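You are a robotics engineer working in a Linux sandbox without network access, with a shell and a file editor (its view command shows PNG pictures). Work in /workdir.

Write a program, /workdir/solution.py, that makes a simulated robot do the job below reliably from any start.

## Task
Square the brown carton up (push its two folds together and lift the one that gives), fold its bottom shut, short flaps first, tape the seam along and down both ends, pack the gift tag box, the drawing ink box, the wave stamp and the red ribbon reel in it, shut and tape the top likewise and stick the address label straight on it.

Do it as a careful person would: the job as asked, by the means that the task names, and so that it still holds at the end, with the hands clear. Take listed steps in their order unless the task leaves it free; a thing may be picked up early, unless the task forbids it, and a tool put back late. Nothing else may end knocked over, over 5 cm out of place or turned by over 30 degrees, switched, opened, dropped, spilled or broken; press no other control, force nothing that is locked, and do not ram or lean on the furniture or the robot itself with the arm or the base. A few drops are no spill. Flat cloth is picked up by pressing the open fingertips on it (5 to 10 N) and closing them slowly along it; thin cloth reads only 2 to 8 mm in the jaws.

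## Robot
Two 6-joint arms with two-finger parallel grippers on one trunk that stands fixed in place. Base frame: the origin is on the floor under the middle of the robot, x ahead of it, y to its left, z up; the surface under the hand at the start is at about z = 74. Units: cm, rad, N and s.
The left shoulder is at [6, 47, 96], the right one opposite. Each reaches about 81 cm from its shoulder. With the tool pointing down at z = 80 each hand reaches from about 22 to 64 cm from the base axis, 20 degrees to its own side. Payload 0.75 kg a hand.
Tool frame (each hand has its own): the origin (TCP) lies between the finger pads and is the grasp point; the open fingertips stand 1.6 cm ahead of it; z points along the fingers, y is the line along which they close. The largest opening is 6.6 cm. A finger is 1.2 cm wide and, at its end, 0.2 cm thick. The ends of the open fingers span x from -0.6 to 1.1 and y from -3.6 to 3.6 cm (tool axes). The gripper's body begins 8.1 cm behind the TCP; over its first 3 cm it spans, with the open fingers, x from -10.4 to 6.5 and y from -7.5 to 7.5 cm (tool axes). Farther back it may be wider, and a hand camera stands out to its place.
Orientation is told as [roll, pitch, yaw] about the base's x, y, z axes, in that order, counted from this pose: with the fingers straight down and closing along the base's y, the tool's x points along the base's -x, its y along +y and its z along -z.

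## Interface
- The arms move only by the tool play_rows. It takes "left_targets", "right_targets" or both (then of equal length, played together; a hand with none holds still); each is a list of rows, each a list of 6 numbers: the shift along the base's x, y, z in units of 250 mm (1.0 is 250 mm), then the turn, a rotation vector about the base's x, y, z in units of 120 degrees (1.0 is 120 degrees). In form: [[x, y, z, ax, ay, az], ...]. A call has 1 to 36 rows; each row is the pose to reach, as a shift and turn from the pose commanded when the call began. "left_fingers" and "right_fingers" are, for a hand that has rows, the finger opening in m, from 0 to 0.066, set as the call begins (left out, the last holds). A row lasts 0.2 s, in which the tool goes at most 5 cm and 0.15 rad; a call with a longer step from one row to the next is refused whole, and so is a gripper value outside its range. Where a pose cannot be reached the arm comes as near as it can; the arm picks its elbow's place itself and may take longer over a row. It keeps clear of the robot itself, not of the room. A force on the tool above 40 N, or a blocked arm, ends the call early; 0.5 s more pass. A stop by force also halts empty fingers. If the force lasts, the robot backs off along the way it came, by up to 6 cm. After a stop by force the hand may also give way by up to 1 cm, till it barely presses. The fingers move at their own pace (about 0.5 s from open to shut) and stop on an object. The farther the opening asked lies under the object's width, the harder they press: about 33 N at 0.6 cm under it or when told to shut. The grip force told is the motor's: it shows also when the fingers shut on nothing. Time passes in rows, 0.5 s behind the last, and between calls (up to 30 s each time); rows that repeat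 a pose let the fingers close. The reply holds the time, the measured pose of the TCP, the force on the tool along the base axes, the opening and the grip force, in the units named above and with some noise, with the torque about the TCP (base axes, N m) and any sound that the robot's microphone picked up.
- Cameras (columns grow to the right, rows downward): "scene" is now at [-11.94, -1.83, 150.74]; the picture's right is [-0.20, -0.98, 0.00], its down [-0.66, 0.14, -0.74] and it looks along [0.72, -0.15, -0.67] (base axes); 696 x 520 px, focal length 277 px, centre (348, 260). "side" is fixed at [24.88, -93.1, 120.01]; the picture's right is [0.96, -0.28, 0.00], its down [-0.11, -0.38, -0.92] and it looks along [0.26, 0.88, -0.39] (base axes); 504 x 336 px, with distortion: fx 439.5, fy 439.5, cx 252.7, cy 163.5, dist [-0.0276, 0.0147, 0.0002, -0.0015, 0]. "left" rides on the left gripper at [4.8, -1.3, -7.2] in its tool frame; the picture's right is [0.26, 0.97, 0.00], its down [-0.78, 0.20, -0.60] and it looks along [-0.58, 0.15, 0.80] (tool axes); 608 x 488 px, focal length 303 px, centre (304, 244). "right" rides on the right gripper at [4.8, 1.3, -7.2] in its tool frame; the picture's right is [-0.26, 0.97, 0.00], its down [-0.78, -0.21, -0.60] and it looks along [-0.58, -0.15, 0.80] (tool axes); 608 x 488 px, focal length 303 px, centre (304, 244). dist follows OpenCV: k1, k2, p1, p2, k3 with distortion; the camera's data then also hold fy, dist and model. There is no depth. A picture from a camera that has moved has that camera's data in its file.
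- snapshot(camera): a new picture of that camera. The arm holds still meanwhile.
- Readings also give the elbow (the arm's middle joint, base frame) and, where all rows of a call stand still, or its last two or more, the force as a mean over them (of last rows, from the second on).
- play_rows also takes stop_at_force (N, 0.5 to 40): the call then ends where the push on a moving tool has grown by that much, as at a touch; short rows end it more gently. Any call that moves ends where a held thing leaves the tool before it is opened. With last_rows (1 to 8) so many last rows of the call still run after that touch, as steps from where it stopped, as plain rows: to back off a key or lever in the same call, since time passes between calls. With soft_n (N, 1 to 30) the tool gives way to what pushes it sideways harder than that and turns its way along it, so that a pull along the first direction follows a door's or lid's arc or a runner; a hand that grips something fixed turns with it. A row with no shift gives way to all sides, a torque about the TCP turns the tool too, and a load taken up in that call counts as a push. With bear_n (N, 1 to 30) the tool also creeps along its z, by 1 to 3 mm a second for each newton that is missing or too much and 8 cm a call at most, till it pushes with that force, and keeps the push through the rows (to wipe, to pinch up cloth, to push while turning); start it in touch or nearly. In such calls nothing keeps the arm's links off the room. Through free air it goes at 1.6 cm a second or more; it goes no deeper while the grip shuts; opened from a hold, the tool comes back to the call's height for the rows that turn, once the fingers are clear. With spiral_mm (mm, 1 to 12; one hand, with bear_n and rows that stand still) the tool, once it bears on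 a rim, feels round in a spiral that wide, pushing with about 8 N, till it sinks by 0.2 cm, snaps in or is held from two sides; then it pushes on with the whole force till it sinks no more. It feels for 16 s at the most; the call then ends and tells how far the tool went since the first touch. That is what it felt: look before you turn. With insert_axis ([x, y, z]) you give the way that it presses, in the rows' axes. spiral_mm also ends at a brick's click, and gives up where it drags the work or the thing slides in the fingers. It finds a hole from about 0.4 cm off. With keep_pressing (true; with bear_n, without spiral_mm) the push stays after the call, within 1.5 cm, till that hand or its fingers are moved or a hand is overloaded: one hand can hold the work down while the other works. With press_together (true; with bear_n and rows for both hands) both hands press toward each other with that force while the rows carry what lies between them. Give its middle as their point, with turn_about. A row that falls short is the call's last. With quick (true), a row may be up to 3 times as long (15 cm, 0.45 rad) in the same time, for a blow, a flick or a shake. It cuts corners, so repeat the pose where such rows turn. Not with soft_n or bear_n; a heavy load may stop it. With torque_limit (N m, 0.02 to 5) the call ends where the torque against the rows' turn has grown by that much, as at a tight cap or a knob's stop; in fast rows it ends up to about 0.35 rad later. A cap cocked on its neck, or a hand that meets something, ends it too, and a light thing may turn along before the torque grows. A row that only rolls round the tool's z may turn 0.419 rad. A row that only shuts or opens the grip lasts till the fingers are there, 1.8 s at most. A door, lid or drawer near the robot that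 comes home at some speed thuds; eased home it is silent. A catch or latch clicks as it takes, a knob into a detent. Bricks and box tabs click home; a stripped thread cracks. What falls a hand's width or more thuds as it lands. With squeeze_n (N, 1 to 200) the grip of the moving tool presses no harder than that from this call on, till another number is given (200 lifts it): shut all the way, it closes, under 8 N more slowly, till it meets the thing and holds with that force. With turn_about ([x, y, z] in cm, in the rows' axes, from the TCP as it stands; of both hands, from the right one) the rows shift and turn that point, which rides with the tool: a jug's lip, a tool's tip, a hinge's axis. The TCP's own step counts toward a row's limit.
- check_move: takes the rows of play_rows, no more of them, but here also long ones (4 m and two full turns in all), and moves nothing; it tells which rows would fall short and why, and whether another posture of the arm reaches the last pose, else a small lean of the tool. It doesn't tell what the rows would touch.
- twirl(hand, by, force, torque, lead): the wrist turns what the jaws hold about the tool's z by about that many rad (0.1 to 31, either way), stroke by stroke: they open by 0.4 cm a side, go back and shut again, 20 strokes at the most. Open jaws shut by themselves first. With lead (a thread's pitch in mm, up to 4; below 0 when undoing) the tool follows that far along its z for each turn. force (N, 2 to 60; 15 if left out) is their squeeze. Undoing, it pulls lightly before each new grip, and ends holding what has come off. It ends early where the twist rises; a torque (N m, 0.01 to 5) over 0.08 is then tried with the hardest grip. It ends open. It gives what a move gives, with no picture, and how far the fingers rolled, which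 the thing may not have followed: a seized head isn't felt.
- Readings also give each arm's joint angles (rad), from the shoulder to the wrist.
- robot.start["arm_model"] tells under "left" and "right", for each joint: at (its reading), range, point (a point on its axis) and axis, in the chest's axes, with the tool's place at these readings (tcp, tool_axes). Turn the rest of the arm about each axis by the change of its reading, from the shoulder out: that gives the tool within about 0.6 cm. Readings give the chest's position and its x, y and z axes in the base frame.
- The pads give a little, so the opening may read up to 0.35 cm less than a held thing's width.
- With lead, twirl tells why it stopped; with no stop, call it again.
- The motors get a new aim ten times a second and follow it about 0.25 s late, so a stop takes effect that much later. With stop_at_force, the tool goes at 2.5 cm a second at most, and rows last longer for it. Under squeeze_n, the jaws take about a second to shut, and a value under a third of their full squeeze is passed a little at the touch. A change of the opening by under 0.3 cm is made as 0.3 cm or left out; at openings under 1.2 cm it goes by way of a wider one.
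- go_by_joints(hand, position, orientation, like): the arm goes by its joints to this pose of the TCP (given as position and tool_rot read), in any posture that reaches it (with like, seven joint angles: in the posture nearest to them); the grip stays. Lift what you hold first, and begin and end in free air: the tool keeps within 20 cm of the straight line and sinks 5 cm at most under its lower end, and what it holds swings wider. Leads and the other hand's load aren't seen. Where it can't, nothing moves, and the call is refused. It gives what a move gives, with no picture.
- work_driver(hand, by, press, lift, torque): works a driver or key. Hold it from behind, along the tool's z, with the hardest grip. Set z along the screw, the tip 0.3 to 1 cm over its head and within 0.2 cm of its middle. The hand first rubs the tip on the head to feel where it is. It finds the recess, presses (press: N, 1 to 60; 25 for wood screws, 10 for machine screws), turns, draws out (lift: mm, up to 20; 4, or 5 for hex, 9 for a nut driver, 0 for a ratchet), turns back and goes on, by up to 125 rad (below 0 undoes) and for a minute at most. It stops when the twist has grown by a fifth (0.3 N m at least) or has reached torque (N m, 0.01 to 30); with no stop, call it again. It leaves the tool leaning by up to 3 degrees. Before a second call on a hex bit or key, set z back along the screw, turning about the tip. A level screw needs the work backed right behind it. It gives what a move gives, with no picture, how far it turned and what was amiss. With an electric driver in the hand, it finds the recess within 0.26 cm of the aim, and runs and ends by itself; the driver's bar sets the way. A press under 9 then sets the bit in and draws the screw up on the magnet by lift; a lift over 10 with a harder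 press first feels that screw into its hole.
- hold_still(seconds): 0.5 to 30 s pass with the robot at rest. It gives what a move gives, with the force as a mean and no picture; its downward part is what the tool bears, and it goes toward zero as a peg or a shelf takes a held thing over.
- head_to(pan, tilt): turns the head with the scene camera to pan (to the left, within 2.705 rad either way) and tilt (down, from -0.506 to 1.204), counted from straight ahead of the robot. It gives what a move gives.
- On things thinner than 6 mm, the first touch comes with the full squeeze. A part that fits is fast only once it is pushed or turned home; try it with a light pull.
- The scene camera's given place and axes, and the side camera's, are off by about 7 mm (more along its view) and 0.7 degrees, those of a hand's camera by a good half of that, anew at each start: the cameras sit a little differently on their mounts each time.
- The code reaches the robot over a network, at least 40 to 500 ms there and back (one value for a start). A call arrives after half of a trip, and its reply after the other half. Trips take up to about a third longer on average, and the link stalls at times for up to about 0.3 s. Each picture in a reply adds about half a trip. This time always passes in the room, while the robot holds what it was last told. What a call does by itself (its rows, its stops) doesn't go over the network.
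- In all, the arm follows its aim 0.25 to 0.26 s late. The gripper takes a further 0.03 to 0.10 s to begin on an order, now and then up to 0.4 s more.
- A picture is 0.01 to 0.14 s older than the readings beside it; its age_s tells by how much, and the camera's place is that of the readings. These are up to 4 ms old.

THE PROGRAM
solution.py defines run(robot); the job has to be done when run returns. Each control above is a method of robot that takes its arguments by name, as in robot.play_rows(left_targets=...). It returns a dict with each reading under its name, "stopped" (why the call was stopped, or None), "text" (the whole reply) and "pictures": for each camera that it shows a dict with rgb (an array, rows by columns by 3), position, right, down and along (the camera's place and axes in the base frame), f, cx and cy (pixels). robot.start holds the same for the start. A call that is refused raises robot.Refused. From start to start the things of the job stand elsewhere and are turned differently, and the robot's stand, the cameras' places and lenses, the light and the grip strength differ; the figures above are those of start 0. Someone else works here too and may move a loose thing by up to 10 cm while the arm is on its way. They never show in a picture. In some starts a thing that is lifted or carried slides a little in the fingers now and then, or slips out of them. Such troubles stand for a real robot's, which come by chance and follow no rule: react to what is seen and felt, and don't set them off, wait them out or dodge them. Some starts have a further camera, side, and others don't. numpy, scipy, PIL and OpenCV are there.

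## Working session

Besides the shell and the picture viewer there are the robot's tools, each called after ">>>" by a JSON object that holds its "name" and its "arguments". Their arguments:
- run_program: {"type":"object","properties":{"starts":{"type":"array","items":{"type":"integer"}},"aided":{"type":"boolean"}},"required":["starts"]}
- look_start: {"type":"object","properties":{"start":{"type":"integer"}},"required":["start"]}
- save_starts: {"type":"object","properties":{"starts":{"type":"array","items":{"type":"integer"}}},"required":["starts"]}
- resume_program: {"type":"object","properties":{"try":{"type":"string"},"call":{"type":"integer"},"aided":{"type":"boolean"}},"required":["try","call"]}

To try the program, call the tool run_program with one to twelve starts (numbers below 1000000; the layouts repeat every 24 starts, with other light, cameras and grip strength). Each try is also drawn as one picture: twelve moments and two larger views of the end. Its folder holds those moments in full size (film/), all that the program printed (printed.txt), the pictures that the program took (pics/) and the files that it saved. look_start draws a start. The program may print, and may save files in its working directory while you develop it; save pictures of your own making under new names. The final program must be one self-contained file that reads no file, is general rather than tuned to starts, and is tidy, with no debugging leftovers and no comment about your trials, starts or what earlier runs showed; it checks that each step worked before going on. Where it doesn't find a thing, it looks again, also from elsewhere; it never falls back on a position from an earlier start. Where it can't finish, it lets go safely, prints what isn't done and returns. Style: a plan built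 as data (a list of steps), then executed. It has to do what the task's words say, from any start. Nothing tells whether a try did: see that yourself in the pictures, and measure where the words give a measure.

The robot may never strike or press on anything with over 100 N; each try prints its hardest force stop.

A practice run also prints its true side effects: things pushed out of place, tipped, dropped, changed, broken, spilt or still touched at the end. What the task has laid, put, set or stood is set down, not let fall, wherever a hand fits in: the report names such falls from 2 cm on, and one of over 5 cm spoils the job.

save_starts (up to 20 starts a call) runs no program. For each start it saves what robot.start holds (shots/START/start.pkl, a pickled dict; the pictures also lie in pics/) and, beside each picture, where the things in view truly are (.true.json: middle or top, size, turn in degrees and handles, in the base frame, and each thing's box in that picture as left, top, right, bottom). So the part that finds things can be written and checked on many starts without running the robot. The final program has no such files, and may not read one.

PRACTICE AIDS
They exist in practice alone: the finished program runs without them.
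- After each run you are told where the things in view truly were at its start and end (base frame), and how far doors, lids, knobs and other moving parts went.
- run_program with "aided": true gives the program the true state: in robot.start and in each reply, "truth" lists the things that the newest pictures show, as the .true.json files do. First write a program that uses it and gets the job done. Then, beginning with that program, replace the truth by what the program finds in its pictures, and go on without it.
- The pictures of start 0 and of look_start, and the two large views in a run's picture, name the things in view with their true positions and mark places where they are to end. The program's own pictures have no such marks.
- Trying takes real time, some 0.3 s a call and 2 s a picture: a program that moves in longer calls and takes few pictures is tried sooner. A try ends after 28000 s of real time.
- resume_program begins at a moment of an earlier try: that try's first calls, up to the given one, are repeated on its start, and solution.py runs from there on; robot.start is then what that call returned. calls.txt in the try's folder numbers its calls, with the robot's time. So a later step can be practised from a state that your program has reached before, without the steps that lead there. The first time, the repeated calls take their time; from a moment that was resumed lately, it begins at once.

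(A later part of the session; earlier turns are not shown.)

```bash
cd /workdir; cat src/c_vision.py src/e_job.py
```

```text
# ---------------------------------------------------------------- pictures

# Hues as (log red/green, log blue/green), counted from the hue of the table top.
HUES = {'card': (0.26, -0.30), 'cream': (0.12, -0.17), 'tape': (0.48, -0.85), 'yellow': (0.24, -1.15),
        'teal': (-0.70, 0.06), 'blue': (-0.48, 0.46), 'navy': (-0.20, 0.52), 'red': (1.10, 0.05)}


def ramp(values, low, high):
    return np.clip((values - low) / (high - low), 0, 1)


def sample(image, pixels):
    pixels = pixels.astype(np.float32)
    return cv2.remap(image, pixels[..., 0], pixels[..., 1], cv2.INTER_LINEAR, borderMode=cv2.BORDER_CONSTANT)


class Picture:
    """One picture, its camera's place, and how much each pixel looks like each paint."""

    def __init__(self, raw, known_table=None):
        self.eye = vec(*raw['position'])
        self.axes = Rotation.from_matrix(np.column_stack([raw['right'], raw['down'], raw['along']])).as_matrix()
        self.focal, self.centre = raw['f'], vec(raw['cx'], raw['cy'])
        self.rgb = cv2.GaussianBlur(np.asarray(raw['rgb'], np.float32), (0, 0), 0.6)
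        logs = np.log(self.rgb + 8)
        hue = np.dstack([logs[..., 0] - logs[..., 1], logs[..., 2] - logs[..., 1]])
        self.table = self._table_colour(hue) or known_table or (-0.055, -0.04, 160.0)
        self.hue = hue - np.float32(self.table[:2])
        self.light = self.rgb.max(2) / self.table[2]
        pale = np.linalg.norm(self.hue - np.float32([0.05, 0]), axis=2) < 0.17
        self.clear = 1 - ((self.light < 0.5) & pale | (self.light < 0.14)).astype(np.float32)
        self.paints = {}

    def _table_colour(self, hue):
        rows, cols = np.mgrid[0:hue.shape[0]:3, 0:hue.shape[1]:3].reshape(2, -1)
        x, y, _ = self.onto(np.column_stack([cols, rows]), TABLE).T
        hues, green = hue[rows, cols], self.rgb[rows, cols, 1]
        keep = (abs(x - 51) < 17) & (abs(y + 40) < 56) & (green > 70) & (abs(hues - [-0.06, -0.045]).max(1) < 0.11)
        if keep.sum() < 300:
            return None
        hues, green = hues[keep], green[keep]
        middle = np.median(hues, 0)
        for radius in (0.05, 0.035, 0.03):
            near = np.linalg.norm(hues - middle, axis=1) < max(radius, np.linalg.norm(hues - middle, axis=1).min() + 0.01)
            middle = np.median(hues[near], 0)
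        return float(middle[0]), float(middle[1]), float(np.percentile(green[near], 80))

    def hidden_only_by(self, parts):
        """Take dark places outside these convex parts for shadows, not for the robot."""
        self.clear = np.maximum(self.clear, 1 - stencil([self.project(part) for part in parts], self.clear.shape))

    def crop(self, edge):
        """Leave out all that is seen in front of the table's edge."""
        rows, cols = np.indices(self.clear.shape).reshape(2, -1)
        self.clear *= (self.onto(np.column_stack([cols, rows]), TABLE)[:, 0] > edge - 0.3).reshape(self.clear.shape)
        self.paints = {}

    def project(self, points):
        local = (points - self.eye) @ self.axes
        return local[..., :2] / np.maximum(local[..., 2:], 0.5) * self.focal + self.centre

    def onto(self, pixels, z):
        """Where the rays through these pixels meet a level plane."""
        rays = np.column_stack([(pixels - self.centre) / self.focal, np.ones(len(pixels))]) @ self.axes.T
        return self.eye + rays * ((z - self.eye[2]) / np.minimum(rays[:, 2:], -1e-3))

    def paint(self, names):
        """From 0 to 1 for each pixel: does it bear one of these paints?"""
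        if names == 'robot':
            return ramp(self.light, 0.5, 0.27)
        if names not in self.paints:
            self.paints[names] = (np.max([self._likeness(name) for name in names.split()], 0) * self.clear).astype(np.float32)
        return self.paints[names]

    def _likeness(self, name):
        red, blue = self.hue[..., 0], self.hue[..., 1]
        if name == 'white':
            bright = np.maximum(ramp(self.light, 1.12, 1.3), ramp(red, 0.025, 0.06) * ramp(self.light, 0.55, 0.75))
            return bright * (abs(red - 0.06) < 0.16) * (abs(blue - 0.02) < 0.1)
        if name == 'table':
            return ramp(np.hypot(red, blue), 0.07, 0.035) * (self.light < 1.25)
        size = math.hypot(*HUES[name])
        a, b = vec(*HUES[name]) / size
        along, across = (red * a + blue * b) / size, abs(red * b - blue * a)
        likeness = ramp(along, 0.15, 0.85) * ramp(across - 0.22 * along * size, 0.09, 0.04)
        if name == 'tape':
            likeness *= ramp(along, 0.55, 0.7)
        if name == 'cream':
            likeness *= ramp(self.light, 0.95, 1.15) * ramp(along, 1.9, 1.5)
        return likeness

    def top_view(self, image, middle, reach, z, cell):
        """A square of a level plane as seen from above; rows run along x and columns along y."""
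        steps = np.arange(-round(reach / cell), round(reach / cell) + 1) * cell
        x, y = np.meshgrid(middle[0] + steps, middle[1] + steps, indexing='ij')
        return sample(image, self.project(np.dstack([x, y, np.full_like(x, z)])))


# A shape is a function from a vector of parameters to a list of (paints, corners of a convex part).
# The first of a part's paints is the one that tells it from other things.  A part without paints only hides others.

def stencil(outlines, size):
    mask = np.zeros(size, np.uint8)
    for outline in outlines:
        hull = cv2.convexHull(np.clip(outline * 16, -1e6, 1e6).astype(np.int32))
        cv2.fillConvexPoly(mask, hull, 1, shift=4)
    return mask


def search(picture, shape, guess, reach, turns):
    """Slide a shape's outline over the table for each turn; its parameters begin with x, y and yaw."""
    guess = np.array(guess, float)
    corners = np.vstack([part for _, part in shape(guess)])
    z = corners[:, 2].mean()
    radius = np.linalg.norm(picture.onto(picture.project(corners), z)[:, :2] - guess[:2], axis=1).max() * 1.15 + 2
    cell = float(np.clip(radius / 30, 0.25, 0.6))
    half = round(min(radius, 45) / cell)
    views = {}
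    best = (-9.0, guess)
    for turn in turns:
        trial = guess + np.eye(len(guess))[2] * turn
        parts, score, area = shape(trial), 0, 0
        for names in {names for names, _ in parts}:
            if names not in views:
                views[names] = [picture.top_view(image, guess, half * cell + reach, z, cell)
                                for image in (picture.paint(names), picture.paint(names.split()[0]), picture.clear)]
            like, key, clear = views[names]
            flat = [(picture.onto(picture.project(p), z)[:, :2] - guess[:2])[:, ::-1] / cell + half for n, p in parts if n == names]
            inside = stencil(flat, (2 * half + 1,) * 2).astype(np.float32)
            around = cv2.dilate(inside, np.ones((9, 9))) - inside
            score = score + cv2.matchTemplate(0.6 * like + 1.4 * key - 0.5 * clear - 0.2, inside, cv2.TM_CCORR)
            score = score - 0.6 * cv2.matchTemplate(like, around, cv2.TM_CCORR)
            area += inside.sum()
        row, col = np.unravel_index(score.argmax(), score.shape)
        if score[row, col] / max(area, 1) > best[0]:
            trial[:2] += (vec(row, col) - (score.shape[0] - 1) / 2) * cell
            best = (score[row, col] / max(area, 1), trial)
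    return best[1]


def outline_samples(picture, parts):
    """Points on the outline of each paint: two corner numbers, the share between them, the outward normal."""
    pixels = [picture.project(part) for _, part in parts]
    hulls = [cv2.convexHull(p.astype(np.float32), returnPoints=False)[:, 0] for p in pixels]
    sides = []
    for p, hull in zip(pixels, hulls):
        along = np.roll(p[hull], -1, 0) - p[hull]
        length = np.linalg.norm(along, axis=1) + 1e-9
        sides.append((length, along[:, ::-1] * [1, -1] / length[:, None]))
    spacing = max(1.2, sum(length.clip(0, 900).sum() for length, _ in sides) / (250 * len(parts) ** 0.5))
    samples, first = {}, 0
    for k, ((names, _), p, hull, (length, normals)) in enumerate(zip(parts, pixels, hulls, sides)):
        counts = np.round(length.clip(0, 900) / spacing).astype(int)
        side = np.repeat(np.arange(len(hull)), counts)
        share = (np.arange(len(side)) - np.repeat(np.cumsum(counts) - counts, counts) + 0.5) / counts[side]
        a, b = hull[side], np.roll(hull, -1)[side]
        beyond = p[a] + (p[b] - p[a]) * share[:, None] + normals[side] * 0.7
        free = np.full(len(side), bool(names))
        for j, (other, _) in enumerate(parts):
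            if j != k and other in (names, ''):
                free &= (np.einsum('sij,ij->si', beyond[:, None] - pixels[j][hulls[j]], sides[j][1]) > 0).any(1)
        samples.setdefault(names, []).append(np.column_stack([a + first, b + first, share, normals[side]])[free])
        first += len(p)
    return {names: np.vstack(rows) for names, rows in samples.items()}


def on_outline(pixels, rows):
    a, b = pixels[rows[:, 0].astype(int)], pixels[rows[:, 1].astype(int)]
    return a + (b - a) * rows[:, 2:3]


def edge_offsets(picture, names, points, normals, width, on_dark):
    """How far along each normal the paint ends (nan where it does not), and whether that place is in plain view."""
    steps = np.arange(-width - 2, width + 2.01, 0.5)
    line = points[:, None] + normals[:, None] * steps[:, None]
    like, rgb, clear = (sample(image, line) for image in (picture.paint(names), picture.rgb, picture.clear))
    drop = like[:, :-8] - like[:, 8:]
    slope = np.linalg.norm(rgb[:, 3:-5] - rgb[:, 5:-3], axis=2)
    strength = slope * ramp(drop, 0.25, 0.7) * np.exp(-0.4 * (steps[4:-4] / width) ** 2)
    rows = np.arange(len(points))
    peak = strength[:, 1:-1].argmax(1) + 1
    before, top, after = (strength[rows, peak + k] for k in (-1, 0, 1))
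    offset = steps[4:-4][peak] + 0.5 * np.clip((before - after) / np.minimum(2 * (before - 2 * top + after), -1e-6), -0.5, 0.5)
    found = (top > 2) & (drop[rows, peak] > 0.35)
    middle = len(steps) // 2
    shown = (clear[:, middle - 4] > 0.5) | (names == 'robot')
    if not on_dark:
        found &= clear[rows, peak + 8] > 0.5
        shown &= clear[:, middle + 4] > 0.5
    return np.where(found, offset, np.nan), shown


def band_offset(picture, paint, point, across, width):
    """How far across from a point the middle of a painted band lies; None unless it is seen in its full width."""
    steps = np.arange(-width / 2 - 4, width / 2 + 4, 0.1)
    like = sample(picture.paint(paint), picture.project(point + steps[:, None] * across)[None])[0]
    for first, last in steps[np.flatnonzero(np.diff(np.r_[0, like[1:-1] > 0.5, 0]))].reshape(-1, 2):
        if abs(last - first - width) < 0.8:
            return (first + last) / 2 + 0.05
    return None


@dataclass
class Fit:
    values: np.ndarray
    edges: float
    fill: float
    shown: float

    @property
    def good(self):
        return self.edges > 0.5 and self.fill > 0.4 and self.shown > 0.3


def adjust(sights, guess, spread, slacks, on_dark=False):
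    """Move outlines onto the edges in pictures.  sights: (picture, shape) pairs with common parameters.

    spread: how far each parameter may be from the guess; slacks: how far off the edges are looked for, round by round.
    Returns the parameters and, for each sight, the shares of its outline that lie on edges and in plain view.
    """
    guess, spread = np.array(guess, float), np.array(spread, float)
    units = np.diag(spread)[spread > 0]
    step = np.zeros(len(units))
    for slack in slacks:
        values, tables, shown = guess + step @ units, [], []
        for picture, shape in sights:
            table, plain = edge_table(picture, shape, values, units, slack, on_dark)
            tables.append(table)
            shown.append(plain)
        table = np.vstack(tables)
        if len(table) < 8:
            return values, [(0.0, 0.0)] * len(sights)
        (offsets, fine, width), slopes = table[:, :3].T, table[:, 3:]
        change = np.zeros_like(step)
        for _ in range(6):
            weight = 1 / (1 + ((offsets - slopes @ change) / np.maximum(0.6 * fine, width * 0.35)) ** 2) ** 2 / (2 * fine) ** 2
            change = np.linalg.solve(slopes.T * weight @ slopes + np.eye(len(step)), slopes.T * weight @ offsets - step)
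        step = step + change
    hits = [(abs(table[:, 0] - table[:, 3:] @ change) < 1.2 * table[:, 1]).sum() for table in tables]
    return guess + step @ units, [(min(1.0, count / max(sum(plain), 8)), float(np.mean(plain))) for count, plain in zip(hits, shown)]


def edge_table(picture, shape, values, units, slack, on_dark):
    """For each point of an outline with an edge near it: the edge's offset, its sharpness and the width searched, in pixels,
    then how the point moves with each parameter.  Also, for all points, whether they are in plain view."""
    parts = shape(values)
    if not parts:
        return np.zeros((0, 3 + len(units))), [False]
    scale = picture.focal / norm(parts[0][1].mean(0) - picture.eye)
    fine = max(1.0, 0.12 * scale)
    width = round(max(2 * fine, slack * scale))
    pixels, *nudged = (picture.project(np.vstack([part for _, part in shape(values + 1e-3 * unit)])) for unit in [0, *units])
    found, shown = [np.zeros((0, 6))], [False]
    for names, rows in outline_samples(picture, parts).items():
        if len(rows):
            offset, plain = edge_offsets(picture, names, on_outline(pixels, rows), rows[:, 3:], width, on_dark)
            found.append(np.column_stack([rows, offset])[np.isfinite(offset)])
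            shown += list(plain)
    rows = np.vstack(found)
    slopes = [(on_outline(moved - pixels, rows) * rows[:, 3:5]).sum(1) * 1e3 for moved in nudged]
    return np.column_stack([rows[:, 5], np.full((len(rows), 2), (fine, width)), *slopes]), shown


def refine(picture, shape, guess, spread, slack=1.5, on_dark=False):
    """Fit one shape to one picture."""
    values, [(edges, shown)] = adjust([(picture, shape)], guess, spread, slack * vec(1, 1, 0.6, 0.4, 0.25, 0.15), on_dark)
    parts, like, area = shape(values), 0.0, 1e-6
    for names in {names for names, _ in parts if names}:
        inside = stencil([picture.project(p) for n, p in parts if n == names], picture.clear.shape)
        like += (picture.paint(names) * inside).sum()
        area += (np.maximum(picture.clear, names == 'robot') * inside).sum()
    return Fit(values, edges, float(like / area), shown)


def locate(picture, shape, guess, reach, turns, spread, on_dark=False):
    """Search for a shape within reach of a guess, then fit it."""
    rough = search(picture, shape, guess, reach, turns)
    if norm(rough[:2] - guess[:2]) > 3:
        rough = search(picture, shape, rough, 3, np.array(turns) - (rough[2] - guess[2]))
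    return refine(picture, shape, rough, spread, on_dark=on_dark)


# ---------------------------------------------------------------- looking

HEAD = dict(pan=-0.3, tilt=0.9)
PARK = {'left': (vec(31, 27, 103), aim(-30, 15)), 'right': (vec(34, -52, 103), aim(0, 15))}
LOW_FLOOR = 83.0


def remounted(view, mount):
    """A camera's (eye, axes), shifted and turned on its mount."""
    return view[0] + view[1] @ mount[:3], view[1] @ exp_rot(np.radians(mount[3:]))


def carried(view, first, last):
    """A camera's (eye, axes) after the hand that bears it has gone from one pose to another."""
    turn = last[1] @ first[1].T
    return last[0] + turn @ (view[0] - first[0]), turn @ view[1]


class Job(Motion):
    """The robot with all that it has found out so far."""

    def __init__(self, robot):
        super().__init__(robot)
        self.table_colours = {}
        self.mounts = dict.fromkeys(('scene', *HANDS), np.zeros(6))
        self.goods, self.held = [replace(goods) for goods in GOODS], dict.fromkeys(HANDS)
        self.edge = self.label = self.gun = self.gun_home = self.gun_grip = self.gun_hold = self.tube = self.box = None
        self.floor = LOW_FLOOR

    def look(self, camera='scene'):
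        picture = Picture(self.robot.snapshot(camera=camera)['pictures'][camera], self.table_colours.get(camera))
        self.table_colours[camera] = picture.table
        picture.eye, picture.axes = remounted((picture.eye, picture.axes), self.mounts[camera])
        if camera in HANDS:
            arm = self.arms[camera]
            picture.eye, picture.axes = carried((picture.eye + arm.offset, picture.axes), arm.as_read(arm.joints), arm.pose)
            finger = np.vstack([cuboid((-0.7, 1.2), (-0.4, 0.6), (2.0,)), cuboid((-2.5, 2.6), (-1.2, 4.5), (-5,))]) + vec(0, arm.width / 2, 0)
            picture.hidden_only_by([arm.pose[0] + (finger * (1, side, 1)) @ arm.pose[1].T for side in (1, -1)])
        if self.edge:
            picture.crop(self.edge)
        return picture

    def park(self, *hands):
        hands = [hand for hand in hands or HANDS if gap(self.arms[hand].goal, PARK[hand])[0] > 1.5]
        if hands:
            self.travel({hand: PARK[hand] for hand in hands}, self.floor)


def front_edge(picture):
    """The x at which the table top begins."""
    xs, ys = np.meshgrid(np.arange(20, 46, 0.25), np.arange(-60, 15, 1.0), indexing='ij')
    top = sample(picture.paint('table'), picture.project(np.dstack([xs, ys, np.full_like(xs, TABLE)]))) > 0.5
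    begins = np.array([top[i:i + 8].all(0) & ~top[i - 1] for i in range(4, len(top) - 8)])
    votes = np.convolve(begins.sum(1), np.ones(5), 'same')
    if votes.max() < 8:
        raise Trouble("the table's edge is not to be seen")
    return float(xs[4 + votes.argmax(), 0])


def fit_goods(picture, goods, guess, reach):
    turning = goods.period > 15
    fit = locate(picture, goods.shape, guess, reach, range(0, goods.period, 15), (2, 2, 15 * turning, 0))
    return refine(picture, goods.shape, fit.values, (1, 1, 8 * turning, 0.4), slack=0.7) if picture.eye[2] < 115 else fit


def find_goods(picture, goods, guess, reach):
    fit = fit_goods(picture, goods, guess, reach)
    return fit.values if fit.good else None


def find_gun(picture, guess, reach):
    fit = locate(picture, gun_shape, np.append(guess, GUN_MIDDLE), reach, range(-45, 46, 5), (2, 2, 6, 0))
    if picture.eye[2] < 115:
        fit = refine(picture, gun_shape, fit.values, (1, 1, 4, 0.5), slack=0.8)
    return fit.values[:3] if fit.good else None


def find_label(picture, guess, reach):
    fit = locate(picture, label_shape, guess, reach, range(-45, 46, 5), (2, 2, 8, 0), on_dark=True)
    return fit.values if fit.good and fit.edges > 0.7 else None


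def find_flat_carton(picture):
    fit = locate(picture, tube_shape, vec(48, -14, 0, 2, TABLE), 18, range(-50, 51, 5), (2, 2, 6, 0, 0))
    return fit.values if fit.good else None


def views(job):
    """Pictures of the table from one place after the other."""
    job.park()
    yield job.look()
    for hand, x, y in (('left', 42, 10), ('right', 44, -50), ('right', 52, -20), ('left', 50, 20), ('right', 42, -78)):
        heading = heading_of(vec(x, y, 0) - job.arms[hand].shoulder)
        job.travel({hand: (vec(x, y, 102), aim(heading, 10))}, job.floor, {hand: WIDEST})
        yield job.look(hand)
        yield job.look()
        job.park()


def survey(job):
    job.edge = job.tube = job.gun = job.label = None
    for goods in job.goods:
        goods.place = None
    for picture in views(job):
        if job.edge is None:
            job.edge = front_edge(picture)
            picture.crop(job.edge)
        if job.tube is None:
            job.tube = find_flat_carton(picture)
        if job.gun is None:
            job.gun = find_gun(picture, vec(44, -52, 5), 16)
        if job.label is None:
            job.label = find_label(picture, vec(61, 9, 0, LABEL_HEIGHT), 12)
        for goods in job.goods:
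            if goods.place is None:
                goods.place = find_goods(picture, goods, vec(48, 0, 0, TABLE), 28)
        if all(found is not None for found in (job.tube, job.gun, job.label, *(goods.place for goods in job.goods))):
            return
    raise Trouble('not all things are to be seen')


# ---------------------------------------------------------------- calibration

# The joints read off in patterns that nearly cancel at the fingertips, and a little each by itself.
MISREADINGS = np.radians([(-1.1, 0, 0, 3.5, 0, 0), (0, 0.4, -0.6, 0, 1.7, 0), (0, 0, 0, 0, 0, 2.2), *np.eye(6)[:3] * 0.35])
# Where the hands look from: x, y, z, heading, tilt.
LOOKOUTS = {'left': [(38, 8, 99, -35, 0), (38, -3, 95, -60, 20), (46, 6, 94, -90, 32), (30, -2, 95, -20, 20)],
            'right': [(38, -28, 99, 45, -5), (32, -24, 96, 0, 15), (46, -42, 95, 90, 25), (44, -12, 95, 55, 10)]}
# The unknowns: the three cameras' mounts, the two arms' misreadings, then the shift and turn of each thing.
MOUNT, MISREAD, THINGS = {'scene': slice(0, 6), 'left': slice(6, 12), 'right': slice(12, 18)}, {'left': slice(18, 24), 'right': slice(24, 30)}, 30


def sight(picture, camera, parts_of, arm=None):
    """A picture, and parts as it shows them if the unknowns have given values.  arm: the one that has carried the camera there."""
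    joints, pose = (arm.joints, arm.pose) if arm else (None, None)
    ahead = [((part - picture.eye) @ picture.axes[:, 2]).min() > 3 for _, part in parts_of(np.zeros(60))]

    def shape(unknowns):
        eye, axes = remounted((picture.eye, picture.axes), unknowns[MOUNT[camera]])
        if arm:
            eye, axes = carried((eye, axes), pose, arm.chain(joints + unknowns[MISREAD[camera]] @ MISREADINGS)[0])
        return [(names, picture.eye + (part - eye) @ axes @ picture.axes.T) for names, part in itertools.compress(parts_of(unknowns), ahead)]
    return picture, shape


def calibrate(job):
    """Find the things, and from how all cameras see them, how the joints misread and how the cameras sit."""
    job.robot.head_to(**HEAD)
    job.take_stock()
    survey(job)
    things = [(tube_shape, job.tube), (label_shape, job.label)] + [(goods.shape, goods.place) for goods in job.goods]

    def table_top(unknowns):
        return [part for (shape, place), by in zip(things, unknowns[THINGS:].reshape(-1, 3)) for part in shape(np.append(place[:3] + by, place[3:]))]

    job.park()
    sights = [sight(job.look(), 'scene', table_top)]
    for hand, arm in job.arms.items():
        for x, y, z, heading, tilt in LOOKOUTS[hand]:
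            job.travel({hand: (vec(x, y, z), aim(heading, tilt))}, LOW_FLOOR + 5, {hand: WIDEST})
            job.stay([hand], 1)
            picture = job.look(hand)
            sights.append(sight(picture, hand, table_top, arm))
        fingers = fingertip_parts(arm.pose, arm.width)
        sights.append(sight(picture, hand, lambda _, parts=fingers: parts))
        job.park()
    spread = np.r_[0.5, 0.5, 1, 0.5, 0.5, 0.5, np.tile((0.3, 0.3, 0.5, 0.3, 0.3, 0.3), 2), np.ones(12), np.tile((3, 3, 5), len(things))]
    unknowns, shares = adjust(sights, 0 * spread, spread, (8, 6, 5, 4, 3, 2, 1.2, 0.7, 0.4, 0.2))
    for camera in job.mounts:
        job.mounts[camera] = job.mounts[camera] + unknowns[MOUNT[camera]]
    for hand, arm in job.arms.items():
        change = unknowns[MISREAD[hand]] @ MISREADINGS
        arm.misread, arm.joints = arm.misread + change, arm.joints + change
        arm.pose = arm.chain(arm.joints)[0]
    job.take_stock()
    log('calib', *[np.degrees(arm.misread) for arm in job.arms.values()], [round(edges * 100) for edges, _ in shares])
    if np.median([edges for edges, _ in shares]) < 0.6:
        raise Trouble('the pictures do not agree')
    survey(job)
```

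```bash
cd /workdir; cat tmp/e2.py; cat tmp/lib.py; cat dev/harness.py
```

```text
exec(open('/workdir/tmp/lib.py').read())
ims=[]
for e in [e for e in shots(82,19) if 340<e['t']<352]:
    job,pic=replay(e); g=replace(GOODS[2],lie=1); v=vec(38.4,5,97,74); parts=g.shape(v)
    ims+=[draw(pic,parts,size=220),draw(pic,parts,size=220,im=pic.paint('card red cream')),draw(pic,parts,size=220,im=pic.paint('card')),draw(pic,parts,size=220,im=pic.paint('cream'))]
    for p in ((0,0,4),(0,1.35,2),(0,-1.35,2),(3.2,0,2),(-3.2,0,2)):
        px=pic.project(placed(vec(*p),v,74)).round().astype(int); print(p,pic.hue[px[1],px[0]],pic.light[px[1],px[0]])
    print(refine(pic,g.shape,v,(1,1,8,.4)))
grid(ims,4)
import glob,json,pickle,time,sys
for f in sorted(glob.glob('/workdir/src/*.py')): exec(compile(open(f).read(),f,'exec'))
np.set_printoptions(precision=2,suppress=True,linewidth=170)
def load(png):
    j=json.load(open(png[:-4]+'.json')); j['rgb']=cv2.imread(png)[...,::-1]; return j
def truth(s):
    T={}
    for f in glob.glob(f'/workdir/shots/{s}/pics/*.true.json'):
        t=json.load(open(f))
        for e in (t if isinstance(t,list) else t.get('things',t)): T[e['name']]=e
    return T
def draw(pic,parts,sc=3,pad=12,size=None,im=None,text=''):
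    px=np.vstack([pic.project(p) for _,p in parts]); lo=np.floor(px.min(0)-pad).astype(int); hi=np.ceil(px.max(0)+pad).astype(int)
    if size:
        m=(lo+hi)//2; r=int((hi-lo).max()/2); lo=m-r; hi=m+r; sc=size/(2*r)
    src=(pic.rgb if im is None else np.dstack([im*255]*3))[...,::-1]
    M=np.float32([[sc,0,(-lo[0])*sc],[0,sc,(-lo[1])*sc]]); o=cv2.warpAffine(np.ascontiguousarray(src),M,(size,size) if size else tuple(((hi-lo)*sc).astype(int)),flags=cv2.INTER_CUBIC)
    o=(255*(o.clip(0,255)/255)**.75).astype(np.uint8)
    for n,rows in outline_samples(pic,parts).items():
        P=px[rows[:,0].astype(int)]*(1-rows[:,2:3])+px[rows[:,1].astype(int)]*rows[:,2:3]
        for p in P: cv2.circle(o,tuple(((p-lo)*sc).round().astype(int).tolist()),0 if size and size<200 else 1,(255,0,255),-1)
    cv2.putText(o,text,(2,11),0,.38,(0,255,255),1)
    return o
def grid(ims,n,f='/workdir/tmp/m.png'):
    h=max(i.shape[0] for i in ims); w=max(i.shape[1] for i in ims)
    ims=[np.pad(i,((0,h-i.shape[0]),(0,w-i.shape[1]),(0,0))) for i in ims]; ims+=[ims[0]*0]*(-len(ims)%n)
    cv2.imwrite(f,np.vstack([np.hstack(ims[i:i+n]) for i in range(0,len(ims),n)]))
exec(open('/workdir/dev/harness.py').read())
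def rundir(r,s=None):
    L=sorted(glob.glob('/workdir/runs/%s_start%s'%('*' if r=='l' else '%03d'%int(r),'*' if s is None else s)))
    return L[-1]
def shots(r,s=None,cam=None,step=None):
    d=rundir(r,s); S=pickle.load(open(d+'/shots.pkl','rb')); fs=sorted((f for f in glob.glob(d+'/pics/*.png') if not f.split('/')[-1].startswith('000')),key=lambda f:int(f.split('/')[-1].split('_')[0]))
    for e,f in zip(S,fs[-len(S):] if len(fs)>len(S) else fs): e['file']=f
    return [e for e in S if (cam is None or e['camera']==cam) and (step is None or step in e['step'])]
def replay(e):
    class Rb:
        def snapshot(s,camera):
            return dict(e.get('reply',{}),pictures={camera:dict(e['raw'],rgb=cv2.imread(e['file'])[...,::-1])})
    job=object.__new__(Job); job.__dict__.update(thaw(e['job'])); job.left,job.right=job.arms['left'],job.arms['right']; job.robot=Rb()
    if 'scene' not in job.mounts:
        job.mounts=dict.fromkeys(('scene',*HANDS),np.zeros(6))
        for a in job.arms.values(): a.misread=np.zeros(6)
    return job,job.look(e['camera'])
print=_print
def tc(*a,**k): pass
def log(*a): print(*[np.round(x,1) if isinstance(x,(float,np.ndarray)) else x for x in a])
np.set_printoptions(precision=2)


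# ================= DEV HARNESS =================
import glob, pickle, os, traceback
np.set_printoptions(precision=1, suppress=True, linewidth=170)
STOP = None; FROM = None; EXTRA = None; QUIET = True
def freeze(o):
    if isinstance(o, dict): return ('#dict', [(freeze(k), freeze(v)) for k, v in o.items()])
    if isinstance(o, (list, tuple, set)): return ('#' + type(o).__name__, [freeze(v) for v in o])
    if type(o).__name__ in globals() and hasattr(o, '__dict__'): return ('#obj', type(o).__name__, freeze(o.__dict__))
    return o
def thaw(o):
    if not isinstance(o, tuple): return o
    if o[0] == '#goods': return o[1]
    if o[0] == '#dict': return {thaw(k): thaw(v) for k, v in o[1]}
    if o[0] == '#obj':
        x = object.__new__(globals()[o[1]]); x.__dict__.update(thaw(o[2])); return x
    return {'#list': list, '#tuple': tuple, '#set': set}[o[0]](thaw(v) for v in o[1])
class Spy:
    def __init__(s, robot):
        s.r = robot; s.start = robot.start; s.Refused = robot.Refused; s.n = 0; s.t = robot.start['t']; s.pics = 0
        s.truth = {t['name']: t for t in robot.start.get('truth', [])}; s.fresh = {}; s.shots = []; s.job = None; s.step = ''; s.pending = None
    def __getattr__(s, name):
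        def call(**k):
            if s.pending:
                n, st, hs = s.pending; s.pending = None
                open('trace.txt', 'a').write(re.sub(r' +', ' ', f'{n} {s.t:.0f} ' + '>'.join(st[-3:]) + ''.join(f' {h[0].upper()} {a.goal[0]} d{a.pose[0] - a.goal[0]} F{np.round(a.force)} w{a.width}' for h in hs for a in [s.job.arms[h]])).replace('[ ', '[').replace('. ', ' ').replace('.]', ']') + '\n')
            r = getattr(s.r, name)(**k); s.n += 1; s.t = r.get('t', s.t)
            if name == 'play_rows':
                s.pending = (s.n, [f.name for f in traceback.extract_stack()[:-1] if f.name not in ('go', 'run', 'execute', '<module>', '_run_code', '_run_module_as_main', 'play', '_play_till_stop', 'call')], [h for h in HANDS if h + '_targets' in k])
            if r.get('stopped'): log('STOP', r['stopped'][:120])
            odd = [x for x in r if not x.startswith(('left_', 'right_', 'chest', 'head')) and not x.startswith(('stops so', 'stopped in', 'taken')) and 'joints allow' not in x and x not in ('t', 'stopped', 'text', 'pictures', 'truth', 'heard')]
            if odd: log('ODD', s.n, name, {x: str(r[x])[:150] for x in odd})
            open('text.txt', 'a').write(f'#{s.n} {name} ' + r.get('text', '')[:1500] + '\n')
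            if r.get('heard') and 'rip' not in r['heard'] or 'snap' in str(r.get('heard')): log('heard', r['heard'])
            if name == 'snapshot':
                s.pics += 1; s.fresh = {t['name']: t for t in r.get('truth', [])}; s.truth.update(s.fresh)
                raw = {a: b for a, b in r['pictures'][k['camera']].items() if a != 'rgb'}
                s.shots.append(dict(n=s.n, t=s.t, step=s.step, camera=k['camera'], raw=raw, truth=s.fresh, job=state(s.job)))
                pickle.dump(s.shots, open('shots.pkl', 'wb'))
            return r
        return call
_print = print
def print(*a):
    _print(' '.join(map(str, a))[:110])
def state(job): return freeze({k: v for k, v in job.__dict__.items() if k != 'robot'})
def log(*a):
    t = ' '.join([f'{SPY.t:.0f}'] + [str(np.round(x, 1) if isinstance(x, (float, np.ndarray)) else x) for x in a])
    t = re.sub(r' +', ' ', t).replace('[ ', '[').replace(' ]', ']')
    open('log.txt', 'a').write(t + '\n')
    if not QUIET: print(t)
def true_carton(T=None):
    T = {k[13:]: v for k, v in (SPY.fresh if T is None else T).items() if k.startswith('brown carton')}
    a = [T[k]['now'] for k in ('left wall', 'right wall') if k in T] + [180 - T[k]['now'] for k in ('back wall',) if k in T]
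    th = math.radians(a[0]) if a else math.pi / 2
    e = vec(math.cos(th), -math.sin(th), 0); n = vec(math.sin(th), math.cos(th), 0)
    mid = {'front': -7 * e + vec(0, .175, 0), 'back': 7 * e - vec(0, .175, 0), 'left': vec(-10, 0, 0) - .175 * n, 'right': vec(10, 0, 0) + .175 * n}
    P = []
    for k, t in T.items():
        w = k.split()
        if k == '': P.append((mid['front'], t['centre']))
        elif k.endswith('wall'): P.append((mid[w[0]], t['centre']))
        elif k.endswith('flap'): P.append((mid[w[0]] + UP * (5.07 if w[0] in ('front', 'back') else 4.68) * (1 if w[1] == 'top' else -1), t['pivot']))
    if len(P) < 3: return None
    A = np.array([p[0] for p in P]); B = np.array([p[1] for p in P], float)
    K = Rotation.align_vectors(B - B.mean(0), A - A.mean(0))[0].as_matrix(); c = B.mean(0) - K @ A.mean(0)
    return c, K, math.degrees(th), {''.join(x[0] for x in k.split()[:2]): round(t['now']) for k, t in sorted(T.items()) if k.endswith('flap')}
def tc(tag='', snap=False):
    if snap: SPY.snapshot(camera='scene')
    r = true_carton()
    if r: log(tag, 'TRUE c', r[0], 'ex', round(heading_of(r[1][:, 0]), 1), 'ez', str(np.round(r[1][:, 2], 2).tolist()), 'th', round(r[2]), ' '.join(f'{k}{v}' for k, v in r[3].items() if abs(v) > 4))
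def ti(name):
    t = SPY.fresh.get(name)
    return (vec(*t['centre']), t['yaw'], t.get('tilt')) if t else None
def true_gun(T, near):
    t = T.get('blue tape gun')
    if not t: return None
    H = vec(*t['handles'][0]); d = vec(*t['centre']) - H
    def res(x):
        G = exp_rot(x)
        return [*(G @ vec(9.37, 1.8, 0) - d) * 5, math.degrees(math.acos(np.clip(G[2, 2], -1, 1))) - t['tilt'], wrap(heading_of(G[:, 0]) - t['yaw']) * math.hypot(G[0, 0], G[1, 0]) * .5]
    return H, exp_rot(least_squares(res, log_rot(near)).x)
def tg(*fit):
    job = SPY.job; box = job.box; G = job.right.pose[1] @ job.gun_hold[1].T; t = true_gun(SPY.fresh, G); c = true_carton(); B = np.array([box.along, box.across, UP])
    o = ['gun est', B @ (on_gun(job, ROLLER) - box.top), 'bank', round(math.degrees(G[2, 2]))]
    if t and c:
        ex = c[1][:, 0] * np.sign(c[1][:, 0] @ box.along); B = np.array([ex, np.cross(UP, ex), UP])
        o += ['TRUE', B @ (t[0] + t[1] @ ROLLER - c[0] - UP * 5.25), 'bank', round(math.degrees(t[1][2, 2])), 'yaw', round(math.degrees(t[1][:, 2] @ ex)), 'lean', round(math.degrees(math.atan2(t[1][:, 0] @ ex, -t[1][2, 0])))]
    log(*o, 'F', np.round(B @ job.right.force), *fit)
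def arms(tag='', hands=HANDS):
    log(tag, *[x for h in hands for a in [SPY.job.arms[h]] for x in (h[0].upper(), a.pose[0], 'd', a.pose[0] - a.goal[0], 'F', np.round(a.force), 'w', a.width)])
def run(robot):
    global SPY
    SPY = Spy(robot); job = SPY.job = Job(SPY); first = 0; saved = []
    if robot.start['t'] > 0:
        for f in sorted(glob.glob('/workdir/runs/*/steps.pkl'), reverse=True):
            hit = [e for e in pickle.load(open(f, 'rb')) if -6 < e['t'] - SPY.t < 0.06 and all(abs(e['p'][h] - job.arms[h].joints).max() < 0.006 for h in HANDS if len(e['p'][h]) == 6) and len(e['p']['left']) == 6]
            if hit:
                e = hit[-1]
                if FROM: e = ([x for x in hit if x['next'] == FROM] or hit)[0]
                job.__dict__.update(thaw(e['job'])); job.left, job.right = job.arms['left'], job.arms['right']; job.held = {h: v and (next(g for g in job.goods if g.name == v[0].name), v[1]) for h, v in job.held.items()}; SPY.n = e['n']
                for a in job.arms.values():
                    for k, v in Arm(a.name).__dict__.items(): a.__dict__.setdefault(k, v)
                name = FROM or e['next']; first = [p[0] for p in PLAN].index(name) if name else len(PLAN); print('resumed', f[14:17], name); break
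        else: print('NO STATE'); return
    def wrapped(i, what, act):
        def go(job, *a):
            SPY.step = what
            try: act(job, *a)
            except Exception as e:
                log('TROUBLE in', what, ':', str(e)[:150], [f.name + ':' + str(f.lineno) for f in traceback.extract_tb(e.__traceback__)[1:(4 if isinstance(e, Trouble) else 12)]]); raise
            saved.append(dict(t=SPY.t, n=SPY.n, p={h: job.arms[h].joints - job.arms[h].misread for h in HANDS}, job=state(job), next=PLAN[i + 1][0] if i + 1 < len(PLAN) else None))
            pickle.dump(saved, open('steps.pkl', 'wb')); log(f'#{SPY.n} {what}')
        return go
    last = [p[0] for p in PLAN].index(STOP) + 1 if STOP else len(PLAN)
    execute(job, [(p[0], wrapped(i, p[0], p[1]), *p[2:]) for i, p in enumerate(PLAN)][first:last])
    if EXTRA and 'hands clear' in SPY.step: EXTRA(job)
    print('pictures', SPY.pics, 'last step:', SPY.step, SPY.n)
def inspect(job):
    b = job.box
    if b is None: return
    try:
        for hand, pose in (('right', (b.top + b.along * 16 + UP * 12 - b.across * 6, aim(b.heading + 150, 15))), ('right', (b.top - b.along * 3 + UP * 13, aim(b.heading + 60, 5)))):
            job.travel({hand: pose}, job.floor, {hand: WIDEST}); job.look(hand); log('label', ti('address label')); tc()
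        job.park()
    except Trouble as e: log('inspect', e)
```

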